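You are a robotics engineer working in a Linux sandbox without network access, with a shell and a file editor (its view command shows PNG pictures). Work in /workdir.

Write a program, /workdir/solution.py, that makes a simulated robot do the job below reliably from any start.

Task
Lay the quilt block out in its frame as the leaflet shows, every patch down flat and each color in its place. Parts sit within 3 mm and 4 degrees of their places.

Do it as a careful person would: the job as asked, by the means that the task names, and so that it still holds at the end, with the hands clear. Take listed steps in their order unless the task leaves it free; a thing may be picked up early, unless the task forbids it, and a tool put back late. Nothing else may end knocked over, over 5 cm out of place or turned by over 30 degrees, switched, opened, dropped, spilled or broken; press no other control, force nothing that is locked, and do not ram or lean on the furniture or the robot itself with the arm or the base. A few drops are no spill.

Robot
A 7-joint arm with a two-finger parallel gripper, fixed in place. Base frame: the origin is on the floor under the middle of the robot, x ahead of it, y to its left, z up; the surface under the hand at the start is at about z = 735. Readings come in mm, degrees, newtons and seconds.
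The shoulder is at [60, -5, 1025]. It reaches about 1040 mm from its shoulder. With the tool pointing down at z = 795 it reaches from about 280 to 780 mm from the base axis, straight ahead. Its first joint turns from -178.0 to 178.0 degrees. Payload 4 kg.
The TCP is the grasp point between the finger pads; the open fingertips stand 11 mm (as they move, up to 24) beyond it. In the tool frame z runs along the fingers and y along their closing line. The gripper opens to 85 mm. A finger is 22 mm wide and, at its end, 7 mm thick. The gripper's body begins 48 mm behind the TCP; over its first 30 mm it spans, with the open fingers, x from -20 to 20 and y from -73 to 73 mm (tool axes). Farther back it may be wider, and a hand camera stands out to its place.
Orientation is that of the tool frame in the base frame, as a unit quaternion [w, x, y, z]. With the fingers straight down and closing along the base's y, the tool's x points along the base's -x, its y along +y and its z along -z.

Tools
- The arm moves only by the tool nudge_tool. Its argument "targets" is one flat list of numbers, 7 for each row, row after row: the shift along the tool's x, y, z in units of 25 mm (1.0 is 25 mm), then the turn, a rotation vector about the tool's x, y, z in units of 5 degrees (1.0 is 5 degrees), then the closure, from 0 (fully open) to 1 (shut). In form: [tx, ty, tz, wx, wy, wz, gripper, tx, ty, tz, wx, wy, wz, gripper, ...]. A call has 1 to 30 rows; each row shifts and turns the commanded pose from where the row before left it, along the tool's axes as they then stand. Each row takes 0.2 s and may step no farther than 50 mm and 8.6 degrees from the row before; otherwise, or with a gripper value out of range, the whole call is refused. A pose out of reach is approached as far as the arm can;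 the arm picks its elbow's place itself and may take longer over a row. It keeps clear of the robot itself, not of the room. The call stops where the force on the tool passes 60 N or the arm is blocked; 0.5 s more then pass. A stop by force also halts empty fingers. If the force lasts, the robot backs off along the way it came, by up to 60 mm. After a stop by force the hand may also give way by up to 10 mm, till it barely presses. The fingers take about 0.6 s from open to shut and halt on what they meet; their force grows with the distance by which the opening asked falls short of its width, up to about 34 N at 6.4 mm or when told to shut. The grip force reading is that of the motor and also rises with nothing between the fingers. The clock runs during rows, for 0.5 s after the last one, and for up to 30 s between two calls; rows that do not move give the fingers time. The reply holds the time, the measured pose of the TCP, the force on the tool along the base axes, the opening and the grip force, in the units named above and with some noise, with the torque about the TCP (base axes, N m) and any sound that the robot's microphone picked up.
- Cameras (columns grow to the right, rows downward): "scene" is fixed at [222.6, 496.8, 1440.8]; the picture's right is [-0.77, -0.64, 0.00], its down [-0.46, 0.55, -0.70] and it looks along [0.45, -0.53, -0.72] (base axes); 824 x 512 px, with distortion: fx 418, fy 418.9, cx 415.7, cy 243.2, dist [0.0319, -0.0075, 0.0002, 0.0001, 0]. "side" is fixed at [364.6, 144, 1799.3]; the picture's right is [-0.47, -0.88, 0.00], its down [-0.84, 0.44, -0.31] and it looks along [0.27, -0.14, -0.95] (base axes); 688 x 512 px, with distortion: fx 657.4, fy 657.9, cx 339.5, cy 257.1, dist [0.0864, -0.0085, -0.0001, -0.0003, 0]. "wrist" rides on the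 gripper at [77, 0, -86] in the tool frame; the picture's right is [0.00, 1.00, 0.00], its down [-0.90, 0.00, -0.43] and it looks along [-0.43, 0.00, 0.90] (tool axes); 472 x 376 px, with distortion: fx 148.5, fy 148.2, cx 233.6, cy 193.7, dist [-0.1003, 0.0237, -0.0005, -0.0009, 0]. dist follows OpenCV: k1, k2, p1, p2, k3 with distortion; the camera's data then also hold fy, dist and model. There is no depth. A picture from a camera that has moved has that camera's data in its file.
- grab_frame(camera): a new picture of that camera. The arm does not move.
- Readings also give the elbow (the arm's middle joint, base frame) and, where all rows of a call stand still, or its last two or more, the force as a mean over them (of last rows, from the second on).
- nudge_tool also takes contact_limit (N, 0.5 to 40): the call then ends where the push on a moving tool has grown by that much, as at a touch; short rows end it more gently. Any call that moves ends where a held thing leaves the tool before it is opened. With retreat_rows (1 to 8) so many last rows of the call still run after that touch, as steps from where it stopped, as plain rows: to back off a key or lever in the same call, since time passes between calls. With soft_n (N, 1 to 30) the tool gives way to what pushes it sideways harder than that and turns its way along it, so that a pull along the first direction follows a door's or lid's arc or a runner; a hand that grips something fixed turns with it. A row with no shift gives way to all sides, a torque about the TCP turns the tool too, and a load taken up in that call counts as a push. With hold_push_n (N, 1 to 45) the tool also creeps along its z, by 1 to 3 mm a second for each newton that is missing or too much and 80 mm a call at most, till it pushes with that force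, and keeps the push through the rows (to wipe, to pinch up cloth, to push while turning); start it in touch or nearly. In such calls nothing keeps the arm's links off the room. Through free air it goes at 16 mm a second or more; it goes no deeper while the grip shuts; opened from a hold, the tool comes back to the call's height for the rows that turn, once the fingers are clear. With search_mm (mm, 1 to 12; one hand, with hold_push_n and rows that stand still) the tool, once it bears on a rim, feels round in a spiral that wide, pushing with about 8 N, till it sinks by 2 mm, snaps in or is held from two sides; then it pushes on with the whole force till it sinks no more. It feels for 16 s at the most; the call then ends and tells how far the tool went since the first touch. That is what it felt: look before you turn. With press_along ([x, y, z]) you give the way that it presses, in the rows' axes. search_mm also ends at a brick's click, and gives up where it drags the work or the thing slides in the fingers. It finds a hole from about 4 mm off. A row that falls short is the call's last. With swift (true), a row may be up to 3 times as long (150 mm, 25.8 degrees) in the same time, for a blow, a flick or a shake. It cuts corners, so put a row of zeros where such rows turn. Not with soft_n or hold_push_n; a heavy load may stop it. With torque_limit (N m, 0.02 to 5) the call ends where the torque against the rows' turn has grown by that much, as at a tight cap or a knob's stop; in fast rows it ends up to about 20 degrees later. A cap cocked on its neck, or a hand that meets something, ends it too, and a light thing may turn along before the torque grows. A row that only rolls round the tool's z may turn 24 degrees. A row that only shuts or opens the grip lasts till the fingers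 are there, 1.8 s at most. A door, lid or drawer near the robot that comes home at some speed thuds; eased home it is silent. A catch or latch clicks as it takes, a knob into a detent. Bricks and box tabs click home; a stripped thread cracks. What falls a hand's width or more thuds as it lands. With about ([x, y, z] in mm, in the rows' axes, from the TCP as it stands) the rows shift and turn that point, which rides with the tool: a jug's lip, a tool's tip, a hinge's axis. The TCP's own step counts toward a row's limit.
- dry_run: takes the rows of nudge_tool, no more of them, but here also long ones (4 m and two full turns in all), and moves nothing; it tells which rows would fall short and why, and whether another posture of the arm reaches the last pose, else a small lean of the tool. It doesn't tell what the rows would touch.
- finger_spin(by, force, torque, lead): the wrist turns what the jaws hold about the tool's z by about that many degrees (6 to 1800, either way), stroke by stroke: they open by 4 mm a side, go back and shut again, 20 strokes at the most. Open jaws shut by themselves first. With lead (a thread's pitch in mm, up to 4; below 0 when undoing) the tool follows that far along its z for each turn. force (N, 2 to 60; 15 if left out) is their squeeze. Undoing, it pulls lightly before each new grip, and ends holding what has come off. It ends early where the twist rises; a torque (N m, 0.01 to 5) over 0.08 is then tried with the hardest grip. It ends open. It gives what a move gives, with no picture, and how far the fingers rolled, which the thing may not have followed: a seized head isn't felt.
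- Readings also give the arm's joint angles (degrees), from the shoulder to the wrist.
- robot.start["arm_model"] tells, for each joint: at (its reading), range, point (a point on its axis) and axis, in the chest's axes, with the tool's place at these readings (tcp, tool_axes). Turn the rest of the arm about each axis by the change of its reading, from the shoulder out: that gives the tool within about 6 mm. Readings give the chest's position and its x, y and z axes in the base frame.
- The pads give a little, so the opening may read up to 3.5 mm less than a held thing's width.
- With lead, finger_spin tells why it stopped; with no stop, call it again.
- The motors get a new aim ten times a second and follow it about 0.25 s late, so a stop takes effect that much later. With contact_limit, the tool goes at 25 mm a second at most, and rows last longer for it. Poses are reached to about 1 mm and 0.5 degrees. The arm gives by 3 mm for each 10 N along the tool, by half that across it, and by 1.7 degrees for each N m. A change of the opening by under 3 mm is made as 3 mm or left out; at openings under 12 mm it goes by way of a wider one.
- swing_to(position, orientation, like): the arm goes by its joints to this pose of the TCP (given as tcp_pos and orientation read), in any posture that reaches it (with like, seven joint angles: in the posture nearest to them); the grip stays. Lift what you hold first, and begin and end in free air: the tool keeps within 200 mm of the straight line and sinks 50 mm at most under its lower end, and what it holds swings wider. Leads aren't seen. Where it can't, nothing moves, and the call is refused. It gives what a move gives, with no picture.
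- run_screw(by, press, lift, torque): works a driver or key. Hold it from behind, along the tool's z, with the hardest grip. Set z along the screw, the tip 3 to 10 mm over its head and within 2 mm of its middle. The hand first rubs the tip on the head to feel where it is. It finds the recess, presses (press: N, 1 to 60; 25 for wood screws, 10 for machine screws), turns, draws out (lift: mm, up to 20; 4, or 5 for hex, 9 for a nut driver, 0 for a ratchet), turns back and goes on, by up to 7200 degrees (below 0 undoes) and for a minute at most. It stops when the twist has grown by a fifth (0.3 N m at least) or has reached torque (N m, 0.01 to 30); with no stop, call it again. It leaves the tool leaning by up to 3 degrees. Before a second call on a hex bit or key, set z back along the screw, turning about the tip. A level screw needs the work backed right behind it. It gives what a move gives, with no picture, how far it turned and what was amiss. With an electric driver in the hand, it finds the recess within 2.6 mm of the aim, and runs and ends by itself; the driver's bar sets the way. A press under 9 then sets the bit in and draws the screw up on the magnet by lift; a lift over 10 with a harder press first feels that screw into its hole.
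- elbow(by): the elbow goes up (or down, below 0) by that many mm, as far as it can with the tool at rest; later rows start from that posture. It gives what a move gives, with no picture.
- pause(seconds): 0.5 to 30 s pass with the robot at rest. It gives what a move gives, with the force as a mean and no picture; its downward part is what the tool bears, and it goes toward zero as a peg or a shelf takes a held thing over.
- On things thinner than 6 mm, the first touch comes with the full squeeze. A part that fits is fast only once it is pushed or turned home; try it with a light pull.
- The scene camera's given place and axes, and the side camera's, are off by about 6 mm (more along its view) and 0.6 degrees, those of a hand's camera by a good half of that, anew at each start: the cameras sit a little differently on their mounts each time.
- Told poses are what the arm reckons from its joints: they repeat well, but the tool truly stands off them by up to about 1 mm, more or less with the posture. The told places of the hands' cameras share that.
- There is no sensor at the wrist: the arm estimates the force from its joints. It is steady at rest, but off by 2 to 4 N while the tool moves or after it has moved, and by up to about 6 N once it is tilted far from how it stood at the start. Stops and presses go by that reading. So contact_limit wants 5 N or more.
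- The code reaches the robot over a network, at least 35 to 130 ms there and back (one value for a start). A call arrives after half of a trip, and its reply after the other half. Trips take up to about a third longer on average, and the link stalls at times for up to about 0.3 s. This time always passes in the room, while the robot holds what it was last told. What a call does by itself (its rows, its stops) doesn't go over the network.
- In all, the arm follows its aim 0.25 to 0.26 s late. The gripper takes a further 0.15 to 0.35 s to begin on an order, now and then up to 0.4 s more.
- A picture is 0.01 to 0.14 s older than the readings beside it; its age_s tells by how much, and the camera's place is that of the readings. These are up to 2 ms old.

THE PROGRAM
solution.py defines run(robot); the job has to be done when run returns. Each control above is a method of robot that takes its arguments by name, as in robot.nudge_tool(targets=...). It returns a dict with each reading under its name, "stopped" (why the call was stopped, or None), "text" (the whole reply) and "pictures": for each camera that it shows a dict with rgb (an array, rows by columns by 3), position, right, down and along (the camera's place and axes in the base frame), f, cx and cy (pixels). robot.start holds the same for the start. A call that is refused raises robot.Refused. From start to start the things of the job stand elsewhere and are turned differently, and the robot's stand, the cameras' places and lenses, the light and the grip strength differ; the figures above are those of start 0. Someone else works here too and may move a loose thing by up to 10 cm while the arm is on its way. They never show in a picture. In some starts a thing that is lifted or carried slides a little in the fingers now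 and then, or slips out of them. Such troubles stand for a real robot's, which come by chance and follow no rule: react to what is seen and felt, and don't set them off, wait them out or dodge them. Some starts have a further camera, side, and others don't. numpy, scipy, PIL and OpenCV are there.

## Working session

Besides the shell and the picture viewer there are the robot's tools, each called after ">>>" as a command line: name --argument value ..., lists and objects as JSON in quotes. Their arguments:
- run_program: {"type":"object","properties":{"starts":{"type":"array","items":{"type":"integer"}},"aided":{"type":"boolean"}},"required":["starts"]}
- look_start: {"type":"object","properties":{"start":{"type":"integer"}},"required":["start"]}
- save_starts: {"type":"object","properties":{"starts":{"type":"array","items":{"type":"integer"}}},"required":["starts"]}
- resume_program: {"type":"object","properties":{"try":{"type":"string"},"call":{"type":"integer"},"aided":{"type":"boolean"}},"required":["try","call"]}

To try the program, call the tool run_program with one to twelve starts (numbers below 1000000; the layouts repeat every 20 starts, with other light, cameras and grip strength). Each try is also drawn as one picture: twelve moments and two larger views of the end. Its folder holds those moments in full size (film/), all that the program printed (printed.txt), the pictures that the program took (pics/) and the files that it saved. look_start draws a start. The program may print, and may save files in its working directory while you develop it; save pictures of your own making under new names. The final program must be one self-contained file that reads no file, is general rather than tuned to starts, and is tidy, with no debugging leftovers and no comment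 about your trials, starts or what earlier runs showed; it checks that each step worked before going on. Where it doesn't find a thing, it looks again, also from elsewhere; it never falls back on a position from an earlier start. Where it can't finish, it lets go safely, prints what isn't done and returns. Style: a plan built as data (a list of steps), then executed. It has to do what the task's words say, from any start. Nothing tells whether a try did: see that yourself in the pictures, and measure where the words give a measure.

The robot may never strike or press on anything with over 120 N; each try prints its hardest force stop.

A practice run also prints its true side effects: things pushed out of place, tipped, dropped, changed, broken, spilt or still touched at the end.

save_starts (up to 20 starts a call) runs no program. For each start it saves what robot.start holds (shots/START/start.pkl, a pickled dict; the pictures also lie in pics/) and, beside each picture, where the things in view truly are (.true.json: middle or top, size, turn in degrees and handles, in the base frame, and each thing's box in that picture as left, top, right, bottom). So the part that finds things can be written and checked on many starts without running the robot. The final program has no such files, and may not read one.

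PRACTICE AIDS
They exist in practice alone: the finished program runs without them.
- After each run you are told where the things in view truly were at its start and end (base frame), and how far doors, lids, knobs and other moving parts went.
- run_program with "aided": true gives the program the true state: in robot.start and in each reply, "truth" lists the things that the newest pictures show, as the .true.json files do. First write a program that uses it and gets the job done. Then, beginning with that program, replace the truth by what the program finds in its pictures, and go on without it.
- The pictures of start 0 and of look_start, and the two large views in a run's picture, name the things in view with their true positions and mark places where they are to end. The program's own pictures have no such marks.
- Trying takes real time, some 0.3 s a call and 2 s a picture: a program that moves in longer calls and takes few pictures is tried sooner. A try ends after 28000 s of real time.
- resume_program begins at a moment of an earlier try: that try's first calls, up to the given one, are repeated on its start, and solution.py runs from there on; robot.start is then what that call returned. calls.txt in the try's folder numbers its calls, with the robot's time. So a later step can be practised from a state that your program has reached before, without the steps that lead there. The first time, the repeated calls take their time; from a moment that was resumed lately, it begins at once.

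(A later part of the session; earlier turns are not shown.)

```bash
cd /workdir; ls runs/002_start0 runs/002_start0/pics | head -60; cat runs/002_start0/printed.txt | cut -c1-260 | head -70; head -20 runs/002_start0/calls.txt | cut -c1-200
```

```text
runs/002_start0:
calls.txt
film
film.png
log.pkl
pics
printed.txt
solution.py

runs/002_start0/pics:
000_scene.json
000_scene.png
000_side.json
000_side.png
000_wrist.json
000_wrist.png
002_wrist.json
002_wrist.png
007_wrist.json
007_wrist.png
009_wrist.json
009_wrist.png
011_wrist.json
011_wrist.png
014_wrist.json
014_wrist.png
016_wrist.json
016_wrist.png
019_wrist.json
019_wrist.png
022_wrist.json
022_wrist.png
024_wrist.json
024_wrist.png
027_wrist.json
027_wrist.png
029_wrist.json
029_wrist.png
031_wrist.json
031_wrist.png
034_wrist.json
034_wrist.png
036_wrist.json
036_wrist.png
038_wrist.json
038_wrist.png
040_wrist.json
040_wrist.png
043_wrist.json
043_wrist.png
045_wrist.json
045_wrist.png
047_wrist.json
047_wrist.png
049_wrist.json
049_wrist.png
go [560.   0. 950.] err [ 0.6 -0.  -0.5] [-0.23  0.23  0.  ] None [18.2, 32.3, 29.8, 84.2, -16.4, 68.1, -166.2] 2.0 [] [1.3, 0.6, 1.7]
t: 2.0
tcp_pos: [560.6, -0.0, 949.5]
orientation: [-0.002, 0.0, 1.0, -0.002]
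ft_force: [1.3, 0.6, 1.7]
wrist_torque: [-0.13, 0.21, 0.02]
width: 85.1
grip_force: 0.1
joint angles: [18.2, 32.3, 29.8, 84.2, -16.4, 68.1, -166.2]
elbow: [277.9, 65.0, 1379.1]
joints allow a turn about the tool's z of: [40.0, -360.0]
chest position: [-0.2, -0.2, 1024.7]
chest axes: [[1.0, 0.0001, 0.0001], [-0.0001, 1.0, 0.0001], [-0.0001, -0.0001, 1.0]]
dict_keys(['stopped', 'text', 't', 'tcp_pos', 'orientation', 'ft_force', 'wrist_torque', 'width', 'grip_force', 'joint angles', 'elbow', "joints allow a turn about the tool's z of", 'chest position', 'chest axes', 'truth', 'pictures'])
taken
dict_keys(['stopped', 'text', 'taken', 'truth', 'pictures'])
go [560.   0. 950.] err [-0.4 -0.7  1. ] [ 0.34 -0.34  0.  ] None [17.9, 31.7, 29.6, 84.9, -16.7, 67.5, -165.6] 2.9 [] [0.9, 0.8, 0.8]
go [560.   0. 950.] err [ 0.3  0.1 -0.6] [-0.11  0.11  0.  ] None [18.2, 32.2, 29.7, 84.3, -16.5, 67.9, -166.0] 3.7 [] [0.8, 0.8, 0.1]
go [700.   0. 900.] err [ 0.  -0.2  0.6] [-0.03  0.01 -0.25] None [1.3, 33.8, 2.0, 105.1, -38.5, 1.4, -142.2] 5.7 [] [1.1, 2.9, 3.4]
go [770. -60. 870.] err [-0.4  0.9 -1.2] [ 0.26 -0.05 -0.01] None [-22.9, 47.8, -24.6, 99.6, -25.3, -16.3, -138.3] 7.8 [] [3.9, 3.3, 4.8]
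go [630.   0. 860.] err [ 0.6 -1.   0. ] [-0.34 -0.23  0.34] None [15.2, 46.6, 29.2, 75.6, -23.0, 63.3, -163.3] 10.1 [] [-0.5, 1.1, 1.6]
grip 0.7 25.5 0.1 12.3
go [630.   0. 820.] err [ 0.6 -1.   0.4] [ 0.23  0.23 -0.23] None [14.4, 49.8, 28.0, 77.3, -24.9, 59.2, -162.2] 13.2 [] [-0.8, 0.2, -0.2]
go [630.   0. 820.] err [-0.7  0.5 -0.4] [-0.23 -0.11  0.34] None [15.0, 49.6, 28.1, 77.9, -24.6, 58.5, -162.1] 14.1 [] [0.8, 2.3, -1.6]
go [630.   0. 820.] err [ 0.1 -0.3 -0.5] [-0.09 -0.07  0.02] None [3.8, 47.7, 7.3, 77.2, -6.5, 55.5, -95.2] 16.8 [] [-0.2, -0.5, 0.0]
go [630.   0. 820.] err [0.3 0.3 0.4] [ 0.    0.   -0.04] None [-7.5, 48.8, -14.0, 76.4, 12.6, 56.3, -29.0] 19.5 [] [-0.8, 1.4, 0.2]
go [630.   0. 820.] err [0.4 0.1 0.7] [ 0.29 -0.35 -0.23] None [3.8, 47.5, 7.5, 77.4, -7.1, 55.2, -94.8] 22.4 [] [1.5, -0.2, 1.3]
go [630.   0. 820.] err [ 0.   0.6 -0.9] [-0.11  0.11  0.  ] None [14.5, 49.7, 27.5, 77.5, -24.2, 58.7, -162.7] 25.1 [] [0.5, 1.7, 2.0]
go [630.   0. 820.] err [ 0.4 -0.4 -0.2] [-0.06  0.32 28.53] None [33.6, 83.1, 101.1, 78.2, -85.1, 102.3, -175.6] 27.6 [] [0.2, 1.4, 2.1]
go [630.   0. 820.] err [ 0.1  0.1 -0.2] [ 0.46 -0.11  0.46] None [33.9, 79.9, 96.2, 78.8, -81.6, 98.2, -133.7] 29.5 [] [0.6, 2.4, 0.4]
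go [560. 215. 820.] err [ 0.1 -0.1 -0.7] [-0.46 -0.11 -0.46] None [59.9, 81.2, 98.9, 84.8, -81.6, 99.2, -154.1] 31.5 [] [0.2, 0.7, 1.0]
go [680. 215. 820.] err [-0.3  1.1 -0.7] [0.   0.57 0.11] None [42.2, 81.0, 94.7, 51.8, -85.7, 99.9, -169.6] 32.8 [] [0.2, 0.0, 1.4]
go [560. 340. 820.] err [ 0.3 -0.7 -0.1] [ 0.23 -0.46  0.11] None [64.7, 81.2, 97.2, 70.1, -84.4, 99.4, -173.6] 34.4 [] [1.6, -1.2, 0.0]
go [650. 340. 820.] err [-71.2  -1.4  -0.3] [ 0.11 -0.34  0.11] None [61.8, 83.0, 100.1, 65.6, -87.9, 101.7, -175.2] 35.3 [] [-0.7, 2.4, 1.6]
go [ 560. -215.  820.] err [ 0.1 -0.3  0. ] [ 0.34 -0.11  0.23] None [13.1, 78.4, 95.1, 84.8, -79.1, 96.4, -107.0] 38.6 [] [-0.9, 0.7, 1.4]
go [ 690. -215.  820.] err [-1.1 -0.2 -0.7] [-0.11  0.34 -0.34] None [3.2, 79.8, 91.4, 49.3, -82.8, 97.8, -133.7] 40.2 [] [0.1, 2.4, 1.2]
go [ 560. -350.  820.] err [0.1 0.2 0.4] [ 0.   -0.34  0.23] None [-5.2, 79.0, 93.0, 68.1, -81.1, 96.7, -105.7] 41.9 [] [2.1, 0.7, 1.2]
go [ 660. -350.  820.] err [-0.3 -0.9 -0.7] [-0.11  0.46 -0.34] None [-14.1, 80.2, 90.3, 35.3, -84.0, 98.4, -130.6] 43.3 [] [-0.8, 1.2, 1.5]
0 [742, -360, 775] would fall short: row 3, 4 (row 3: joint 4 at its end (1 is at the shoulder); short by 24.0 mm and 7.0 degrees; no clear posture reaches the last pose from here; it does with the tool turned by [9.0, -29.0, 0.0] degrees about the base axes)
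0 [742, -360, 820] would fall short: row 3, 4 (row 3: joint 4 at its end (1 is at the shoulder); short by 23.0 mm and 7.0 degrees; no clear posture reaches the last pose from here; it does with the tool turned by [9.0, -29.0, 0.0] degrees about the base axes)
5 [742, -360, 775] would fall short: row 4 (row 4: joint 4, 7 at its end (1 is at the shoulder); short by 14.0 mm and 4.0 degrees; no clear posture reaches the last pose from here; it does with the tool turned by [-7.0, -13.0, 0.0] degrees about the base axes)
5 [742, -360, 820] would fall short: row 3, 4 (row 3: joint 4 at its end (1 is at the shoulder); short by 4.0 mm and 1.0 degrees; no clear posture reaches the last pose from here; it does with the tool turned by [-7.0, -13.0, 0.0] degrees about the base axes)
10 [742, -360, 775] every row is in reach
10 [742, -360, 820] every row is in reach
15 [742, -360, 775] every row is in reach
15 [742, -360, 820] every row is in reach
1 2.0 s nudge_tool
2 2.1 s grab_frame
3 2.9 s nudge_tool
4 3.7 s nudge_tool
5 5.7 s nudge_tool
6 5.8 s grab_frame
7 7.8 s nudge_tool
8 7.9 s grab_frame
9 10.1 s nudge_tool
10 10.2 s grab_frame
11 12.3 s nudge_tool
12 12.4 s grab_frame
13 13.2 s nudge_tool
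14 13.3 s grab_frame
15 14.1 s nudge_tool
16 16.8 s nudge_tool
17 16.9 s grab_frame
18 19.5 s nudge_tool
19 19.6 s grab_frame
20 22.4 s nudge_tool
```

```bash
cd /workdir; cat > dev/show.py <<'EOF'
import sys,pickle,numpy as np,cv2
def show(log,tags,out,k=2,cols=2):
    ims=[]
    for e in log:
        if tags is None or e['tag'] in tags:
            im=cv2.resize(e['pic']['rgb'][:,:,::-1],None,fx=k,fy=k,interpolation=cv2.INTER_CUBIC)
            cv2.putText(im,str(e['tag']),(5,20),0,0.7,(0,255,255),2); ims.append(im)
    while len(ims)%cols: ims.append(ims[0]*0)
    cv2.imwrite(out,np.vstack([np.hstack(ims[i:i+cols]) for i in range(0,len(ims),cols)]))
if __name__=='__main__':
    show(pickle.load(open(sys.argv[1],'rb')),sys.argv[2].split(','),'v/a.png',float(sys.argv[3]) if len(sys.argv)>3 else 2,int(sys.argv[4]) if len(sys.argv)>4 else 2)
EOF
python3 dev/show.py runs/002_start0/log.pkl leaf2,f860,f820,p680_215
```

```text
(no output)
```

View /workdir/v/a.png

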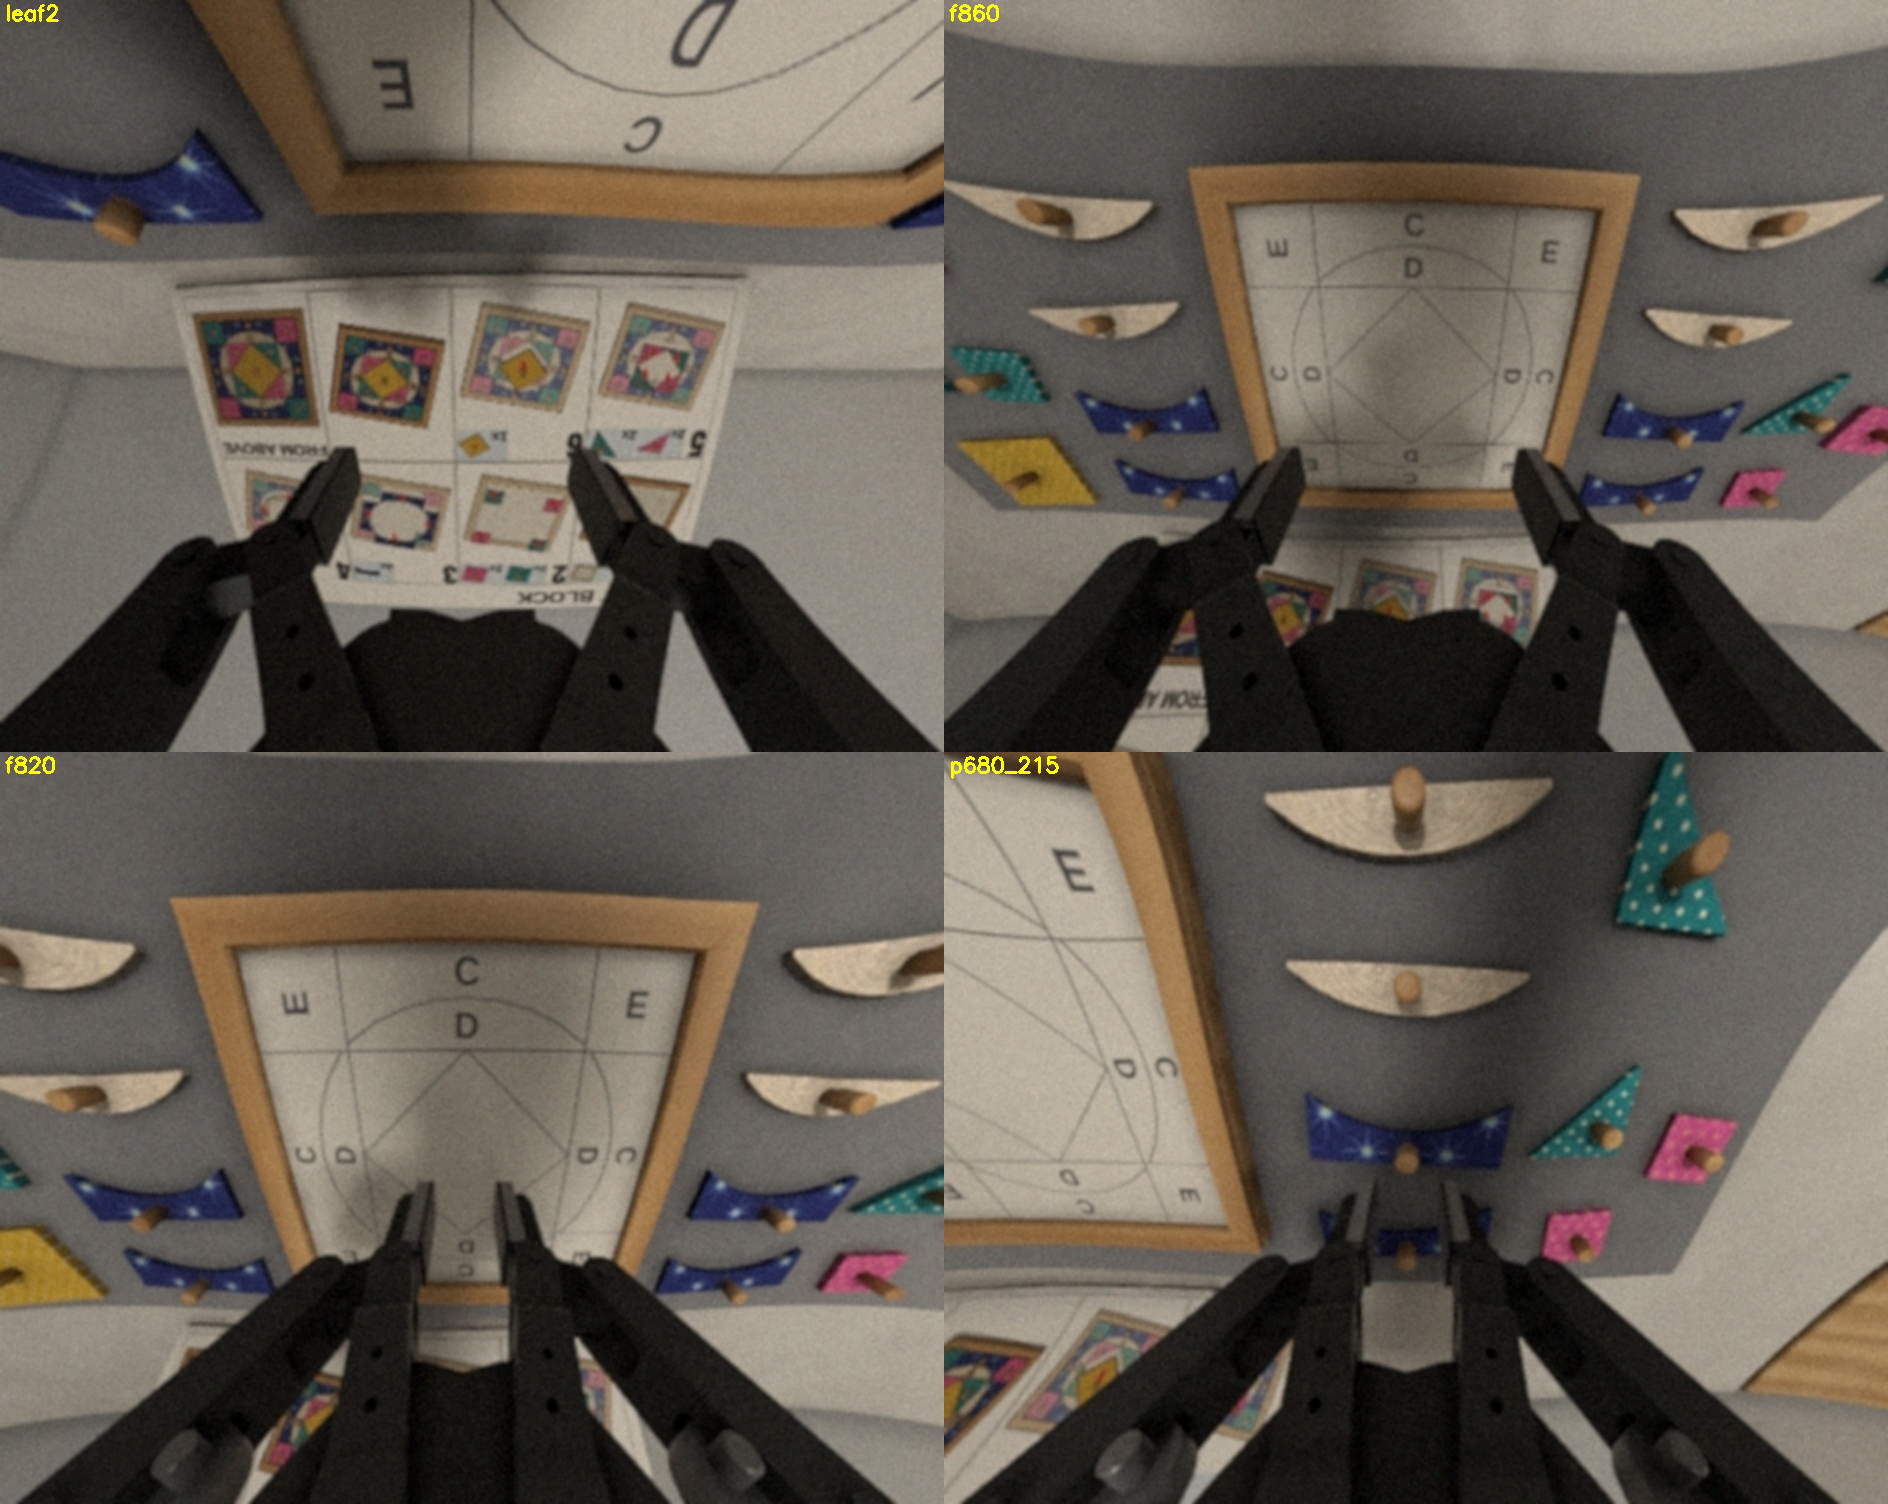

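```bash
cd /workdir; cat > dev/geo.py <<'EOF'
import numpy as np, cv2, pickle
class Cam:
    def __init__(s,pic):
        s.img=pic['rgb']; s.p=np.array(pic['position'],float)
        A=np.array([pic['right'],pic['down'],pic['along']],float).T
        u,_,vt=np.linalg.svd(A); s.R=u@vt
        s.fx=pic['f']; s.fy=pic.get('fy',pic['f']); s.cx=pic['cx']; s.cy=pic['cy']; s.k=np.array(pic['dist'])
    def proj(s,P):
        q=(P-s.p)@s.R; z=np.maximum(q[...,2],1e-3); x=q[...,0]/z; y=q[...,1]/z
        r2=np.minimum(x*x+y*y,9); k=s.k; d=1+k[0]*r2+k[1]*r2**2+k[4]*r2**3
        xd=x*d+2*k[2]*x*y+k[3]*(r2+2*x*x); yd=y*d+k[2]*(r2+2*y*y)+2*k[3]*x*y
        return np.stack([xd*s.fx+s.cx,yd*s.fy+s.cy],-1)
    def ortho(s,cx,cy,z,hx,hy,res):
        X,Y=np.meshgrid(cx+hx-np.arange(0,2*hx,res),cy+hy-np.arange(0,2*hy,res),indexing='ij')
        uv=s.proj(np.stack([X,Y,np.full_like(X,z)],-1)).astype(np.float32)
        return cv2.remap(s.img,uv[...,0],uv[...,1],cv2.INTER_CUBIC)
EOF
cat > dev/t1.py <<'EOF'
from geo import *
L={e['tag']:e for e in pickle.load(open('../runs/002_start0/log.pkl','rb'))}
print(L.keys())
for t,e in L.items():
    c=Cam(e['pic']); print(t,(e['R'].T@(c.p-e['p'])).round(2),(e['R'].T@c.R)[:,2].round(4),(e['R'].T@c.R)[:,0].round(4),e['pic']['age_s'])
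im=L['leaf2']['pic']['rgb'][140:230,85:240][::-1,::-1]
a=cv2.resize(im,None,fx=8,fy=8,interpolation=cv2.INTER_CUBIC)
cv2.imwrite('../v/a.png',a[:,:,::-1])
ims=[Cam(L[t]['pic']).ortho(630,0,756,135,135,0.35) for t in ('f860','f820','fy80','fy160')]
cv2.imwrite('../v/b.png',np.vstack([np.hstack(ims[:2]),np.hstack(ims[2:])])[:,:,::-1])
EOF
cd dev; python3 t1.py
```

```text
dict_keys(['high', 'leaf', 'leaf2', 'f860', 'f860g', 'f820', 'fy80', 'fy160', 'fy0', 'fy-70', 'p560_215', 'p680_215', 'p560_340', 'p650_340', 'p560_-215', 'p690_-215', 'p560_-350', 'p660_-350'])
high [ 77.04   0.56 -86.  ] [-0.4307  0.001   0.9025] [ 5.e-04  1.e+00 -9.e-04] 0.104
leaf [ 77.05  -0.82 -86.15] [-4.298e-01 -4.000e-04  9.029e-01] [-8.e-04  1.e+00  0.e+00] 0.078
leaf2 [ 76.92   0.17 -86.24] [-4.288e-01  6.000e-04  9.034e-01] [ 8.e-04  1.e+00 -3.e-04] 0.088
f860 [ 7.716e+01 -5.000e-02 -8.561e+01] [-4.272e-01  3.000e-04  9.042e-01] [-2.e-04  1.e+00 -4.e-04] 0.077
f860g [ 76.83  -0.16 -86.35] [-0.4289  0.001   0.9033] [ 2.e-04  1.e+00 -1.e-03] 0.1
f820 [ 77.64   0.13 -85.69] [-0.4293 -0.0016  0.9031] [0.001  1.     0.0022] 0.08
fy80 [ 77.     0.1  -86.28] [-0.4291  0.002   0.9032] [ 0.0016  1.     -0.0014] 0.099
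fy160 [ 7.665e+01  4.000e-02 -8.620e+01] [-4.312e-01 -1.000e-04  9.023e-01] [-1.3e-03  1.0e+00 -5.0e-04] 0.078
fy0 [ 7.743e+01  1.000e-02 -8.656e+01] [-0.4282 -0.0036  0.9037] [-0.0028  1.      0.0027] 0.08
fy-70 [ 76.93  -0.46 -86.22] [-4.307e-01 -3.000e-04  9.025e-01] [0.0018 1.     0.0012] 0.078
p560_215 [ 77.03   0.09 -86.16] [-0.4278  0.0017  0.9039] [ 0.0011  1.     -0.0014] 0.082
p680_215 [ 76.57  -1.05 -85.94] [-0.4319  0.0022  0.9019] [ 0.0021  1.     -0.0014] 0.083
p560_340 [ 77.31   0.7  -86.32] [-4.292e-01 -3.000e-04  9.032e-01] [1.3e-03 1.0e+00 9.0e-04] 0.097
p650_340 [ 77.08   0.13 -86.36] [-4.295e-01  5.000e-04  9.031e-01] [ 0.e+00  1.e+00 -5.e-04] 0.084
p560_-215 [ 77.13   0.73 -86.75] [-0.4273 -0.0076  0.9041] [-0.0028  1.      0.0071] 0.103
p690_-215 [ 77.12   0.27 -85.94] [-4.315e-01 -4.000e-04  9.021e-01] [-3.e-04  1.e+00  4.e-04] 0.094
p560_-350 [ 76.58  -0.09 -86.96] [-0.4267 -0.0026  0.9044] [-5.0e-04  1.0e+00  2.6e-03] 0.106
p660_-350 [ 7.709e+01  7.000e-02 -8.599e+01] [-4.304e-01 -8.000e-04  9.026e-01] [-6.e-04  1.e+00  6.e-04] 0.103
```

View /workdir/v/a.png

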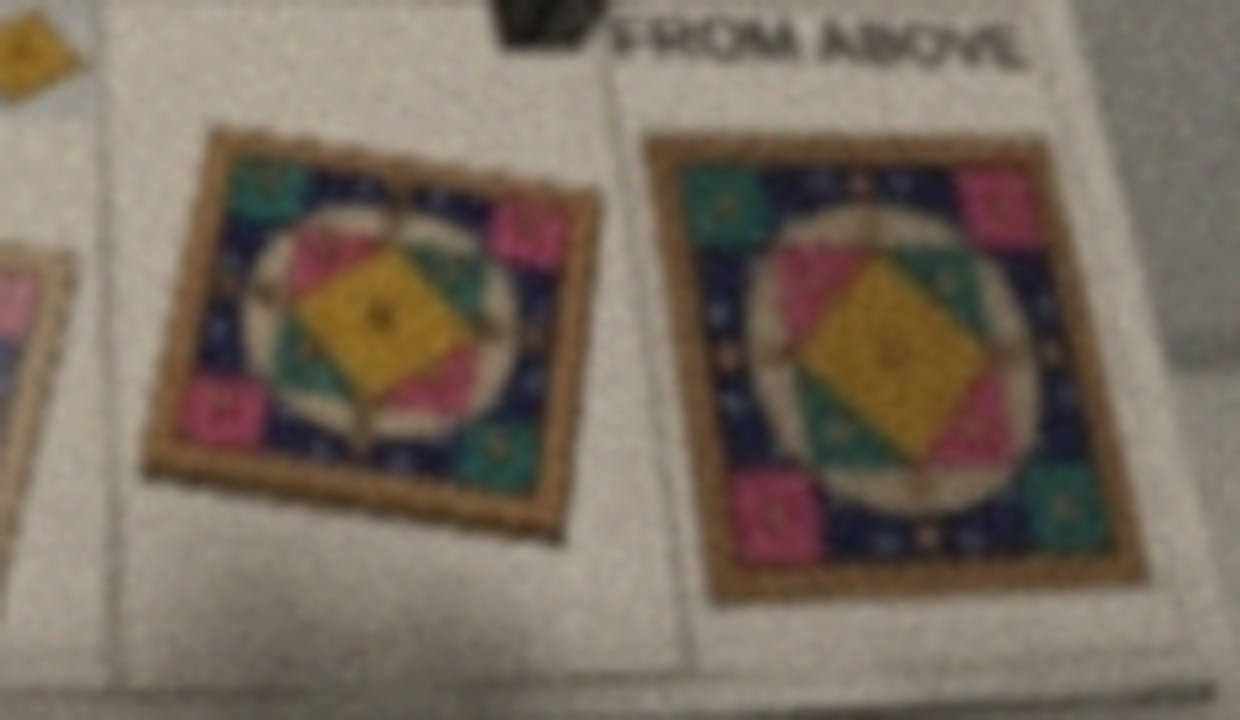

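View /workdir/v/b.png

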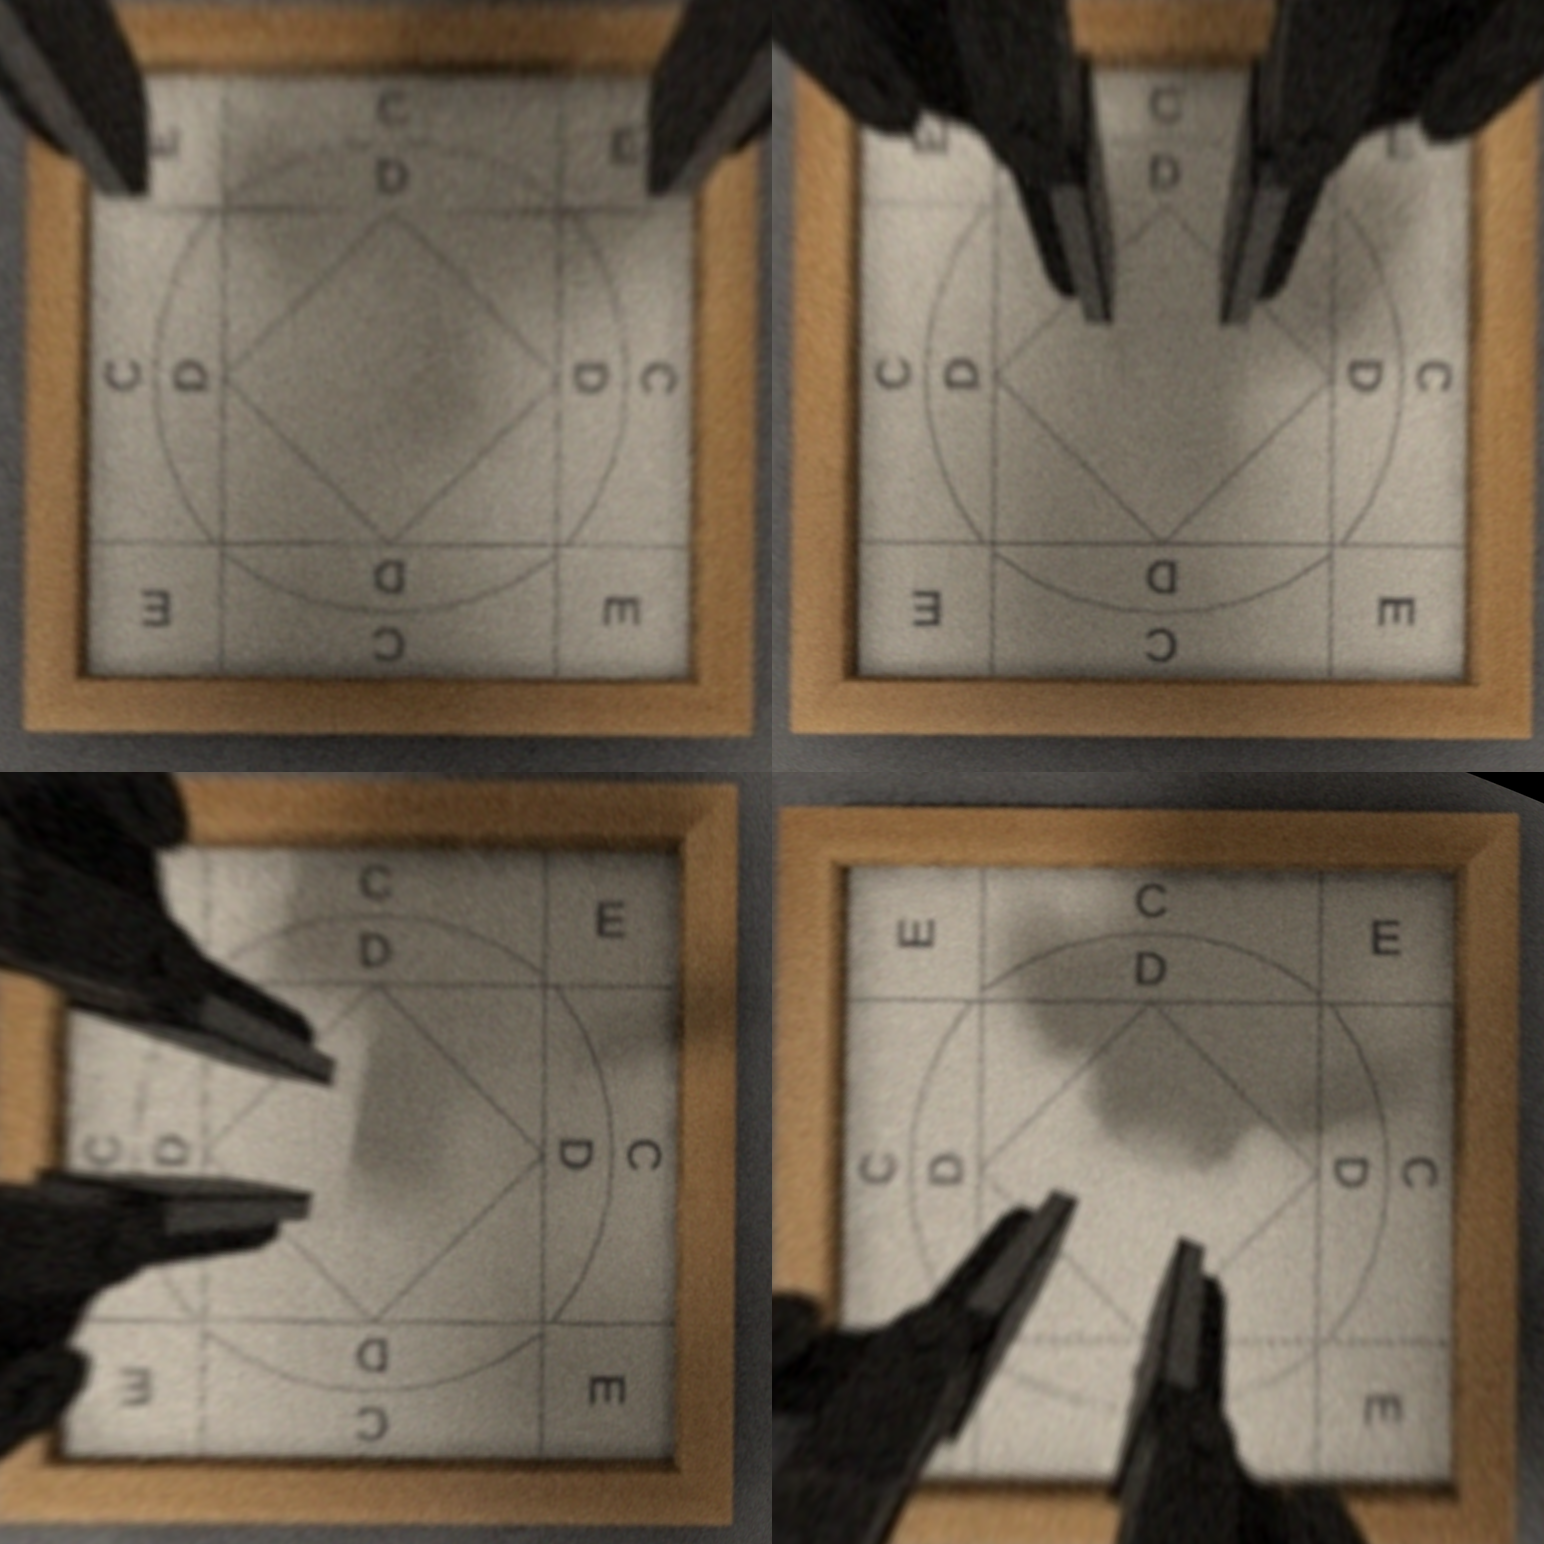

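```bash
cd /workdir; cat > dev/base.py <<'EOF'
import numpy as np, pickle, time
from scipy.spatial.transform import Rotation as Rot
def quat_R(q): return Rot.from_quat([q[1],q[2],q[3],q[0]]).as_matrix()
def R_quat(R):
    x,y,z,w=Rot.from_matrix(R).as_quat(); return [w,x,y,z]
DOWN=np.diag([-1.,1.,-1.])
def Rz(d): return Rot.from_euler('z',d,degrees=True).as_matrix()
def Ry(d): return Rot.from_euler('y',d,degrees=True).as_matrix()
def tool(yaw,tilt=0): return Rz(yaw)@Ry(-tilt)@DOWN
class Arm:
    def __init__(s,robot):
        s.r=robot; s.g=0.; s.log=[]; s.take(robot.start); s.cp=s.p; s.cR=s.R; s.yaw=0
    def take(s,rep):
        s.rep=rep; s.p=np.array(rep['tcp_pos'],float); s.R=quat_R(rep['orientation'])
    def rows(s,p,yaw,tilt,step=45,ang=8):
        R=tool(yaw,tilt); L0=Rz(-s.yaw)@s.cR; L1=Rz(-yaw)@R
        rv=Rot.from_matrix(L0.T@L1).as_rotvec()
        n=max(1,int(np.ceil(max(np.linalg.norm(p-s.cp)/step,np.hypot(yaw-s.yaw,np.degrees(np.linalg.norm(rv)))/ang))))
        out=[];Rc=s.cR
        for i in range(1,n+1):
            Rn=Rz(s.yaw+(yaw-s.yaw)*i/n)@L0@Rot.from_rotvec(rv*i/n).as_matrix()
            out.append([float(v) for v in list(Rc.T@(p-s.cp)/n/25)+list(np.degrees(Rot.from_matrix(Rc.T@Rn).as_rotvec())/5)+[s.g]])
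            Rc=Rn
        return out
    def pr(s,w):
        rep=s.rep
        print(w,s.cp.round(1),s.yaw,'err',(s.p-s.cp).round(2),np.degrees(Rot.from_matrix(s.R@s.cR.T).as_rotvec()).round(2),rep['stopped'],rep['joint angles'],rep['t'],rep['ft_force'],rep['width'])
    def go(s,p,yaw,tilt=0,step=45,**k):
        p=np.array(p,float); rows=s.rows(p,yaw,tilt,step)
        for i in range(0,len(rows),30):
            rep=s.r.nudge_tool(targets=sum(rows[i:i+30],[]),**k); s.take(rep)
        s.cp=p; s.cR=tool(yaw,tilt); s.yaw=yaw
        s.pr('go')
        if rep['stopped'] or 'short' in rep['text']: print(rep['text']); s.cp=s.p; s.cR=s.R
        return rep
    def pause(s,t=0.5):
        s.take(s.r.pause(seconds=t)); s.pr('  pause')
    def grip(s,g):
        s.g=g; rep=s.r.nudge_tool(targets=[0,0,0,0,0,0,g]); s.take(rep); print('grip',g,rep['width'],rep['grip_force'],rep['t']); return rep
    def snap(s,tag,cam='wrist',wait=0.8):
        if wait: s.pause(wait)
        rep=s.r.grab_frame(camera=cam)
        s.log.append(dict(tag=tag,p=s.p,R=s.R,pic=rep['pictures'][cam],rep={k:v for k,v in rep.items() if k!='pictures'},last={k:v for k,v in s.rep.items() if k!='pictures'}))
        return rep
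    def save(s,name='log.pkl'): pickle.dump(s.log,open(name,'wb'))
EOF
cat > dev/e2.py <<'EOF'
def run(robot):
    a=Arm(robot)
    a.go([560,0,950],60)
    for i in range(4): a.pause(0.5)
    a.grip(0.7)
    for i,(p,yaw) in enumerate([([630,0,880],60),([630,0,820],60),([630,0,800],90),([660,40,800],135),([630,0,820],180),([560,0,795],180),([630,0,880],225),([630,0,820],270),([600,-30,795],310)]):
        a.go(p,yaw); a.snap('f%d'%i)
    a.go([600,0,850],180)
    for (x,y) in [(560,215),(680,215),(560,340),(660,340),(560,-215),(680,-215),(560,-360),(660,-360)]:
        for yaw in ((90,180,270) if a.yaw<200 else (270,180,90)):
            a.go([x,y,815],yaw); a.snap('p%d_%d_%d'%(x,y,yaw))
    a.go([560,-140,815],180)
    a.go([480,-60,815],180)
    a.grip(0.86)
    a.go([480,-60,780],180)
    a.pause(0.5)
    a.go([480,-60,755],180,step=2,contact_limit=6)
    a.pause(0.5);a.pause(0.5)
    a.snap('touch')
    a.go([480,-60,800],180)
    a.pause(0.5);a.pause(0.5)
    for d in (0.3,0.3,0.3,-0.3,-0.3,1,-1):
        a.go(a.cp+[d,0,0],180); a.pause(0.5)
    a.save()
EOF
cat dev/base.py dev/e2.py > solution.py
```

```text
(no output)
```

>>> run_program --starts '[0]'

```text
start 0: the program ran to its end; ended at 171 s after 133 calls; force stops 0; side effects: none; picture: runs/003_start0/film.png
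truly, at the start (base frame, mm): block frame middle [630.0, 0.0, 754.0], turned -90.0 degrees; large square patch middle [742.0, -360.0, 755.0], turned -86.0 degrees; triangle patch middle [656.0, 316.0, 755.0], turned 2.0 degrees; cream curve patch middle [596.0, 215.0, 755.0], turned -92.0 degrees; navy arch patch middle [745.0, 215.0, 755.0], turned -88.0 degrees; corner square patch middle [750.0, 335.0, 755.0], turned -85.0 degrees; triangle patch middle [535.0, -339.0, 755.0], turned -2.0 degrees; cream curve patch middle [531.0, 215.0, 755.0], turned -87.0 degrees; navy arch patch middle [670.0, 216.0, 755.0], turned -93.0 degrees; corner square patch middle [640.0, -325.0, 755.0], turned -94.0 degrees; triangle patch middle [536.0, 340.0, 755.0], turned -93.0 degrees; cream curve patch middle [596.0, -215.0, 755.0], turned -88.0 degrees; navy arch patch middle [745.0, -214.0, 755.0], turned -92.0 degrees; corner square patch middle [680.0, 395.0, 755.0], turned -96.0 degrees; triangle patch middle [534.0, -390.0, 755.0], turned -178.0 degrees; cream curve patch middle [531.0, -215.0, 755.0], turned -93.0 degrees
truly, at the end (base frame, mm): block frame middle [630.0, 0.0, 754.0], turned -90.0 degrees; large square patch middle [742.0, -360.0, 755.0], turned -86.0 degrees; triangle patch middle [656.0, 316.0, 755.0], turned 2.0 degrees; cream curve patch middle [596.0, 215.0, 755.0], turned -92.0 degrees; navy arch patch middle [745.0, 215.0, 755.0], turned -88.0 degrees; corner square patch middle [750.0, 335.0, 755.0], turned -85.0 degrees; triangle patch middle [535.0, -339.0, 755.0], turned -2.0 degrees; cream curve patch middle [531.0, 215.0, 755.0], turned -87.0 degrees; navy arch patch middle [670.0, 216.0, 755.0], turned -93.0 degrees; corner square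 patch middle [640.0, -325.0, 755.0], turned -94.0 degrees; triangle patch middle [536.0, 340.0, 755.0], turned -93.0 degrees; cream curve patch middle [589.0, -186.0, 755.0], turned -88.0 degrees; navy arch patch middle [745.0, -214.0, 755.0], turned -92.0 degrees; corner square patch middle [680.0, 395.0, 755.0], turned -96.0 degrees; triangle patch middle [534.0, -390.0, 755.0], turned -178.0 degrees; cream curve patch middle [531.0, -215.0, 755.0], turned -93.0 degrees
, 51.9, -58.6, 108.3, 56.0, 54.4, -42.1] 155.6 [-0.8, -0.4, -1.2] 11.5
  pause [480. -60. 800.] 180 err [ 0.2  0.1 -0.5] [-0.11 -0.11 -0.11] None [-44.1, 52.0, -58.6, 108.3, 56.0, 54.4, -42.1] 156.7 [-0.6, -0.3, -1.1] 11.5
  pause [480. -60. 800.] 180 err [ 0.2  0.  -0.4] [-0.23 -0.11 -0.11] None [-44.1, 52.0, -58.6, 108.3, 56.0, 54.4, -42.1] 157.8 [-0.7, -0.3, -1.0] 11.5
go [480.3 -60.  800. ] 180 err [-0.1  0.1 -0.5] [-0.23 -0.11 -0.11] None [-44.1, 52.0, -58.6, 108.3, 56.0, 54.4, -42.1] 158.6 [-0.7, -0.4, -1.1] 11.5
  pause [480.3 -60.  800. ] 180 err [-0.1  0.  -0.5] [-0.23 -0.11 -0.11] None [-44.1, 52.0, -58.6, 108.3, 56.0, 54.4, -42.1] 159.7 [-0.6, -0.4, -1.2] 11.5
go [480.6 -60.  800. ] 180 err [-0.4  0.1 -0.5] [-0.23 -0.11 -0.11] None [-44.1, 52.0, -58.6, 108.3, 56.0, 54.4, -42.1] 160.6 [-0.6, -0.4, -1.1] 11.5
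  pause [480.6 -60.  800. ] 180 err [-0.4  0.1 -0.5] [-0.23 -0.11 -0.11] None [-44.1, 52.0, -58.6, 108.3, 56.0, 54.4, -42.1] 161.7 [-0.7, -0.4, -1.1] 11.5
go [480.9 -60.  800. ] 180 err [-0.  -0.1 -0.4] [-0.11  0.   -0.11] None [-44.0, 52.1, -58.5, 108.0, 56.0, 54.5, -41.9] 162.4 [-0.3, 0.5, -1.1] 11.5
  pause [480.9 -60.  800. ] 180 err [ 0.1 -0.4 -0.1] [-0.23 -0.11 -0.11] None [-44.0, 52.0, -58.5, 108.1, 56.0, 54.5, -41.9] 163.6 [-0.3, 0.7, -1.1] 11.5
go [480.6 -60.  800. ] 180 err [ 0.3 -0.3 -0.1] [-0.23 -0.11 -0.11] None [-44.0, 52.0, -58.5, 108.1, 56.0, 54.5, -41.9] 164.4 [-0.4, 0.7, -1.1] 11.5
  pause [480.6 -60.  800. ] 180 err [ 0.4 -0.3 -0.1] [-0.23 -0.11 -0.11] None [-44.0, 52.0, -58.5, 108.1, 56.0, 54.5, -41.9] 165.5 [-0.3, 0.7, -1.1] 11.5
go [480.3 -60.  800. ] 180 err [ 0.7 -0.3 -0.1] [-0.23 -0.11 -0.11] None [-44.0, 52.0, -58.5, 108.1, 56.0, 54.5, -41.9] 166.3 [-0.3, 0.7, -1.1] 11.5
  pause [480.3 -60.  800. ] 180 err [ 0.7 -0.3 -0.1] [-0.23 -0.11 -0.11] None [-44.0, 52.0, -58.5, 108.1, 56.0, 54.5, -41.9] 167.4 [-0.4, 0.7, -1.1] 11.5
go [481.3 -60.  800. ] 180 err [-0.3 -0.3 -0.1] [-0.23 -0.11 -0.11] None [-44.0, 52.0, -58.5, 108.1, 56.0, 54.5, -41.9] 168.2 [-0.3, 0.7, -1.1] 11.5
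  pause [481.3 -60.  800. ] 180 err [-0.3 -0.3 -0.1] [-0.23 -0.11 -0.11] None [-44.0, 52.0, -58.5, 108.1, 56.0, 54.5, -41.9] 169.3 [-0.4, 0.6, -1.1] 11.5
go [480.3 -60.  800. ] 180 err [ 0.7 -0.3 -0.1] [-0.23 -0.11 -0.11] None [-44.0, 52.0, -58.5, 108.1, 56.0, 54.5, -41.9] 170.1 [-0.4, 0.7, -1.2] 11.5
  pause [480.3 -60.  800. ] 180 err [ 0.7 -0.3 -0.1] [-0.23 -0.11 -0.11] None [-44.0, 52.0, -58.5, 108.1, 56.0, 54.5, -41.9] 171.2 [-0.4, 0.7, -1.1] 11.5
```

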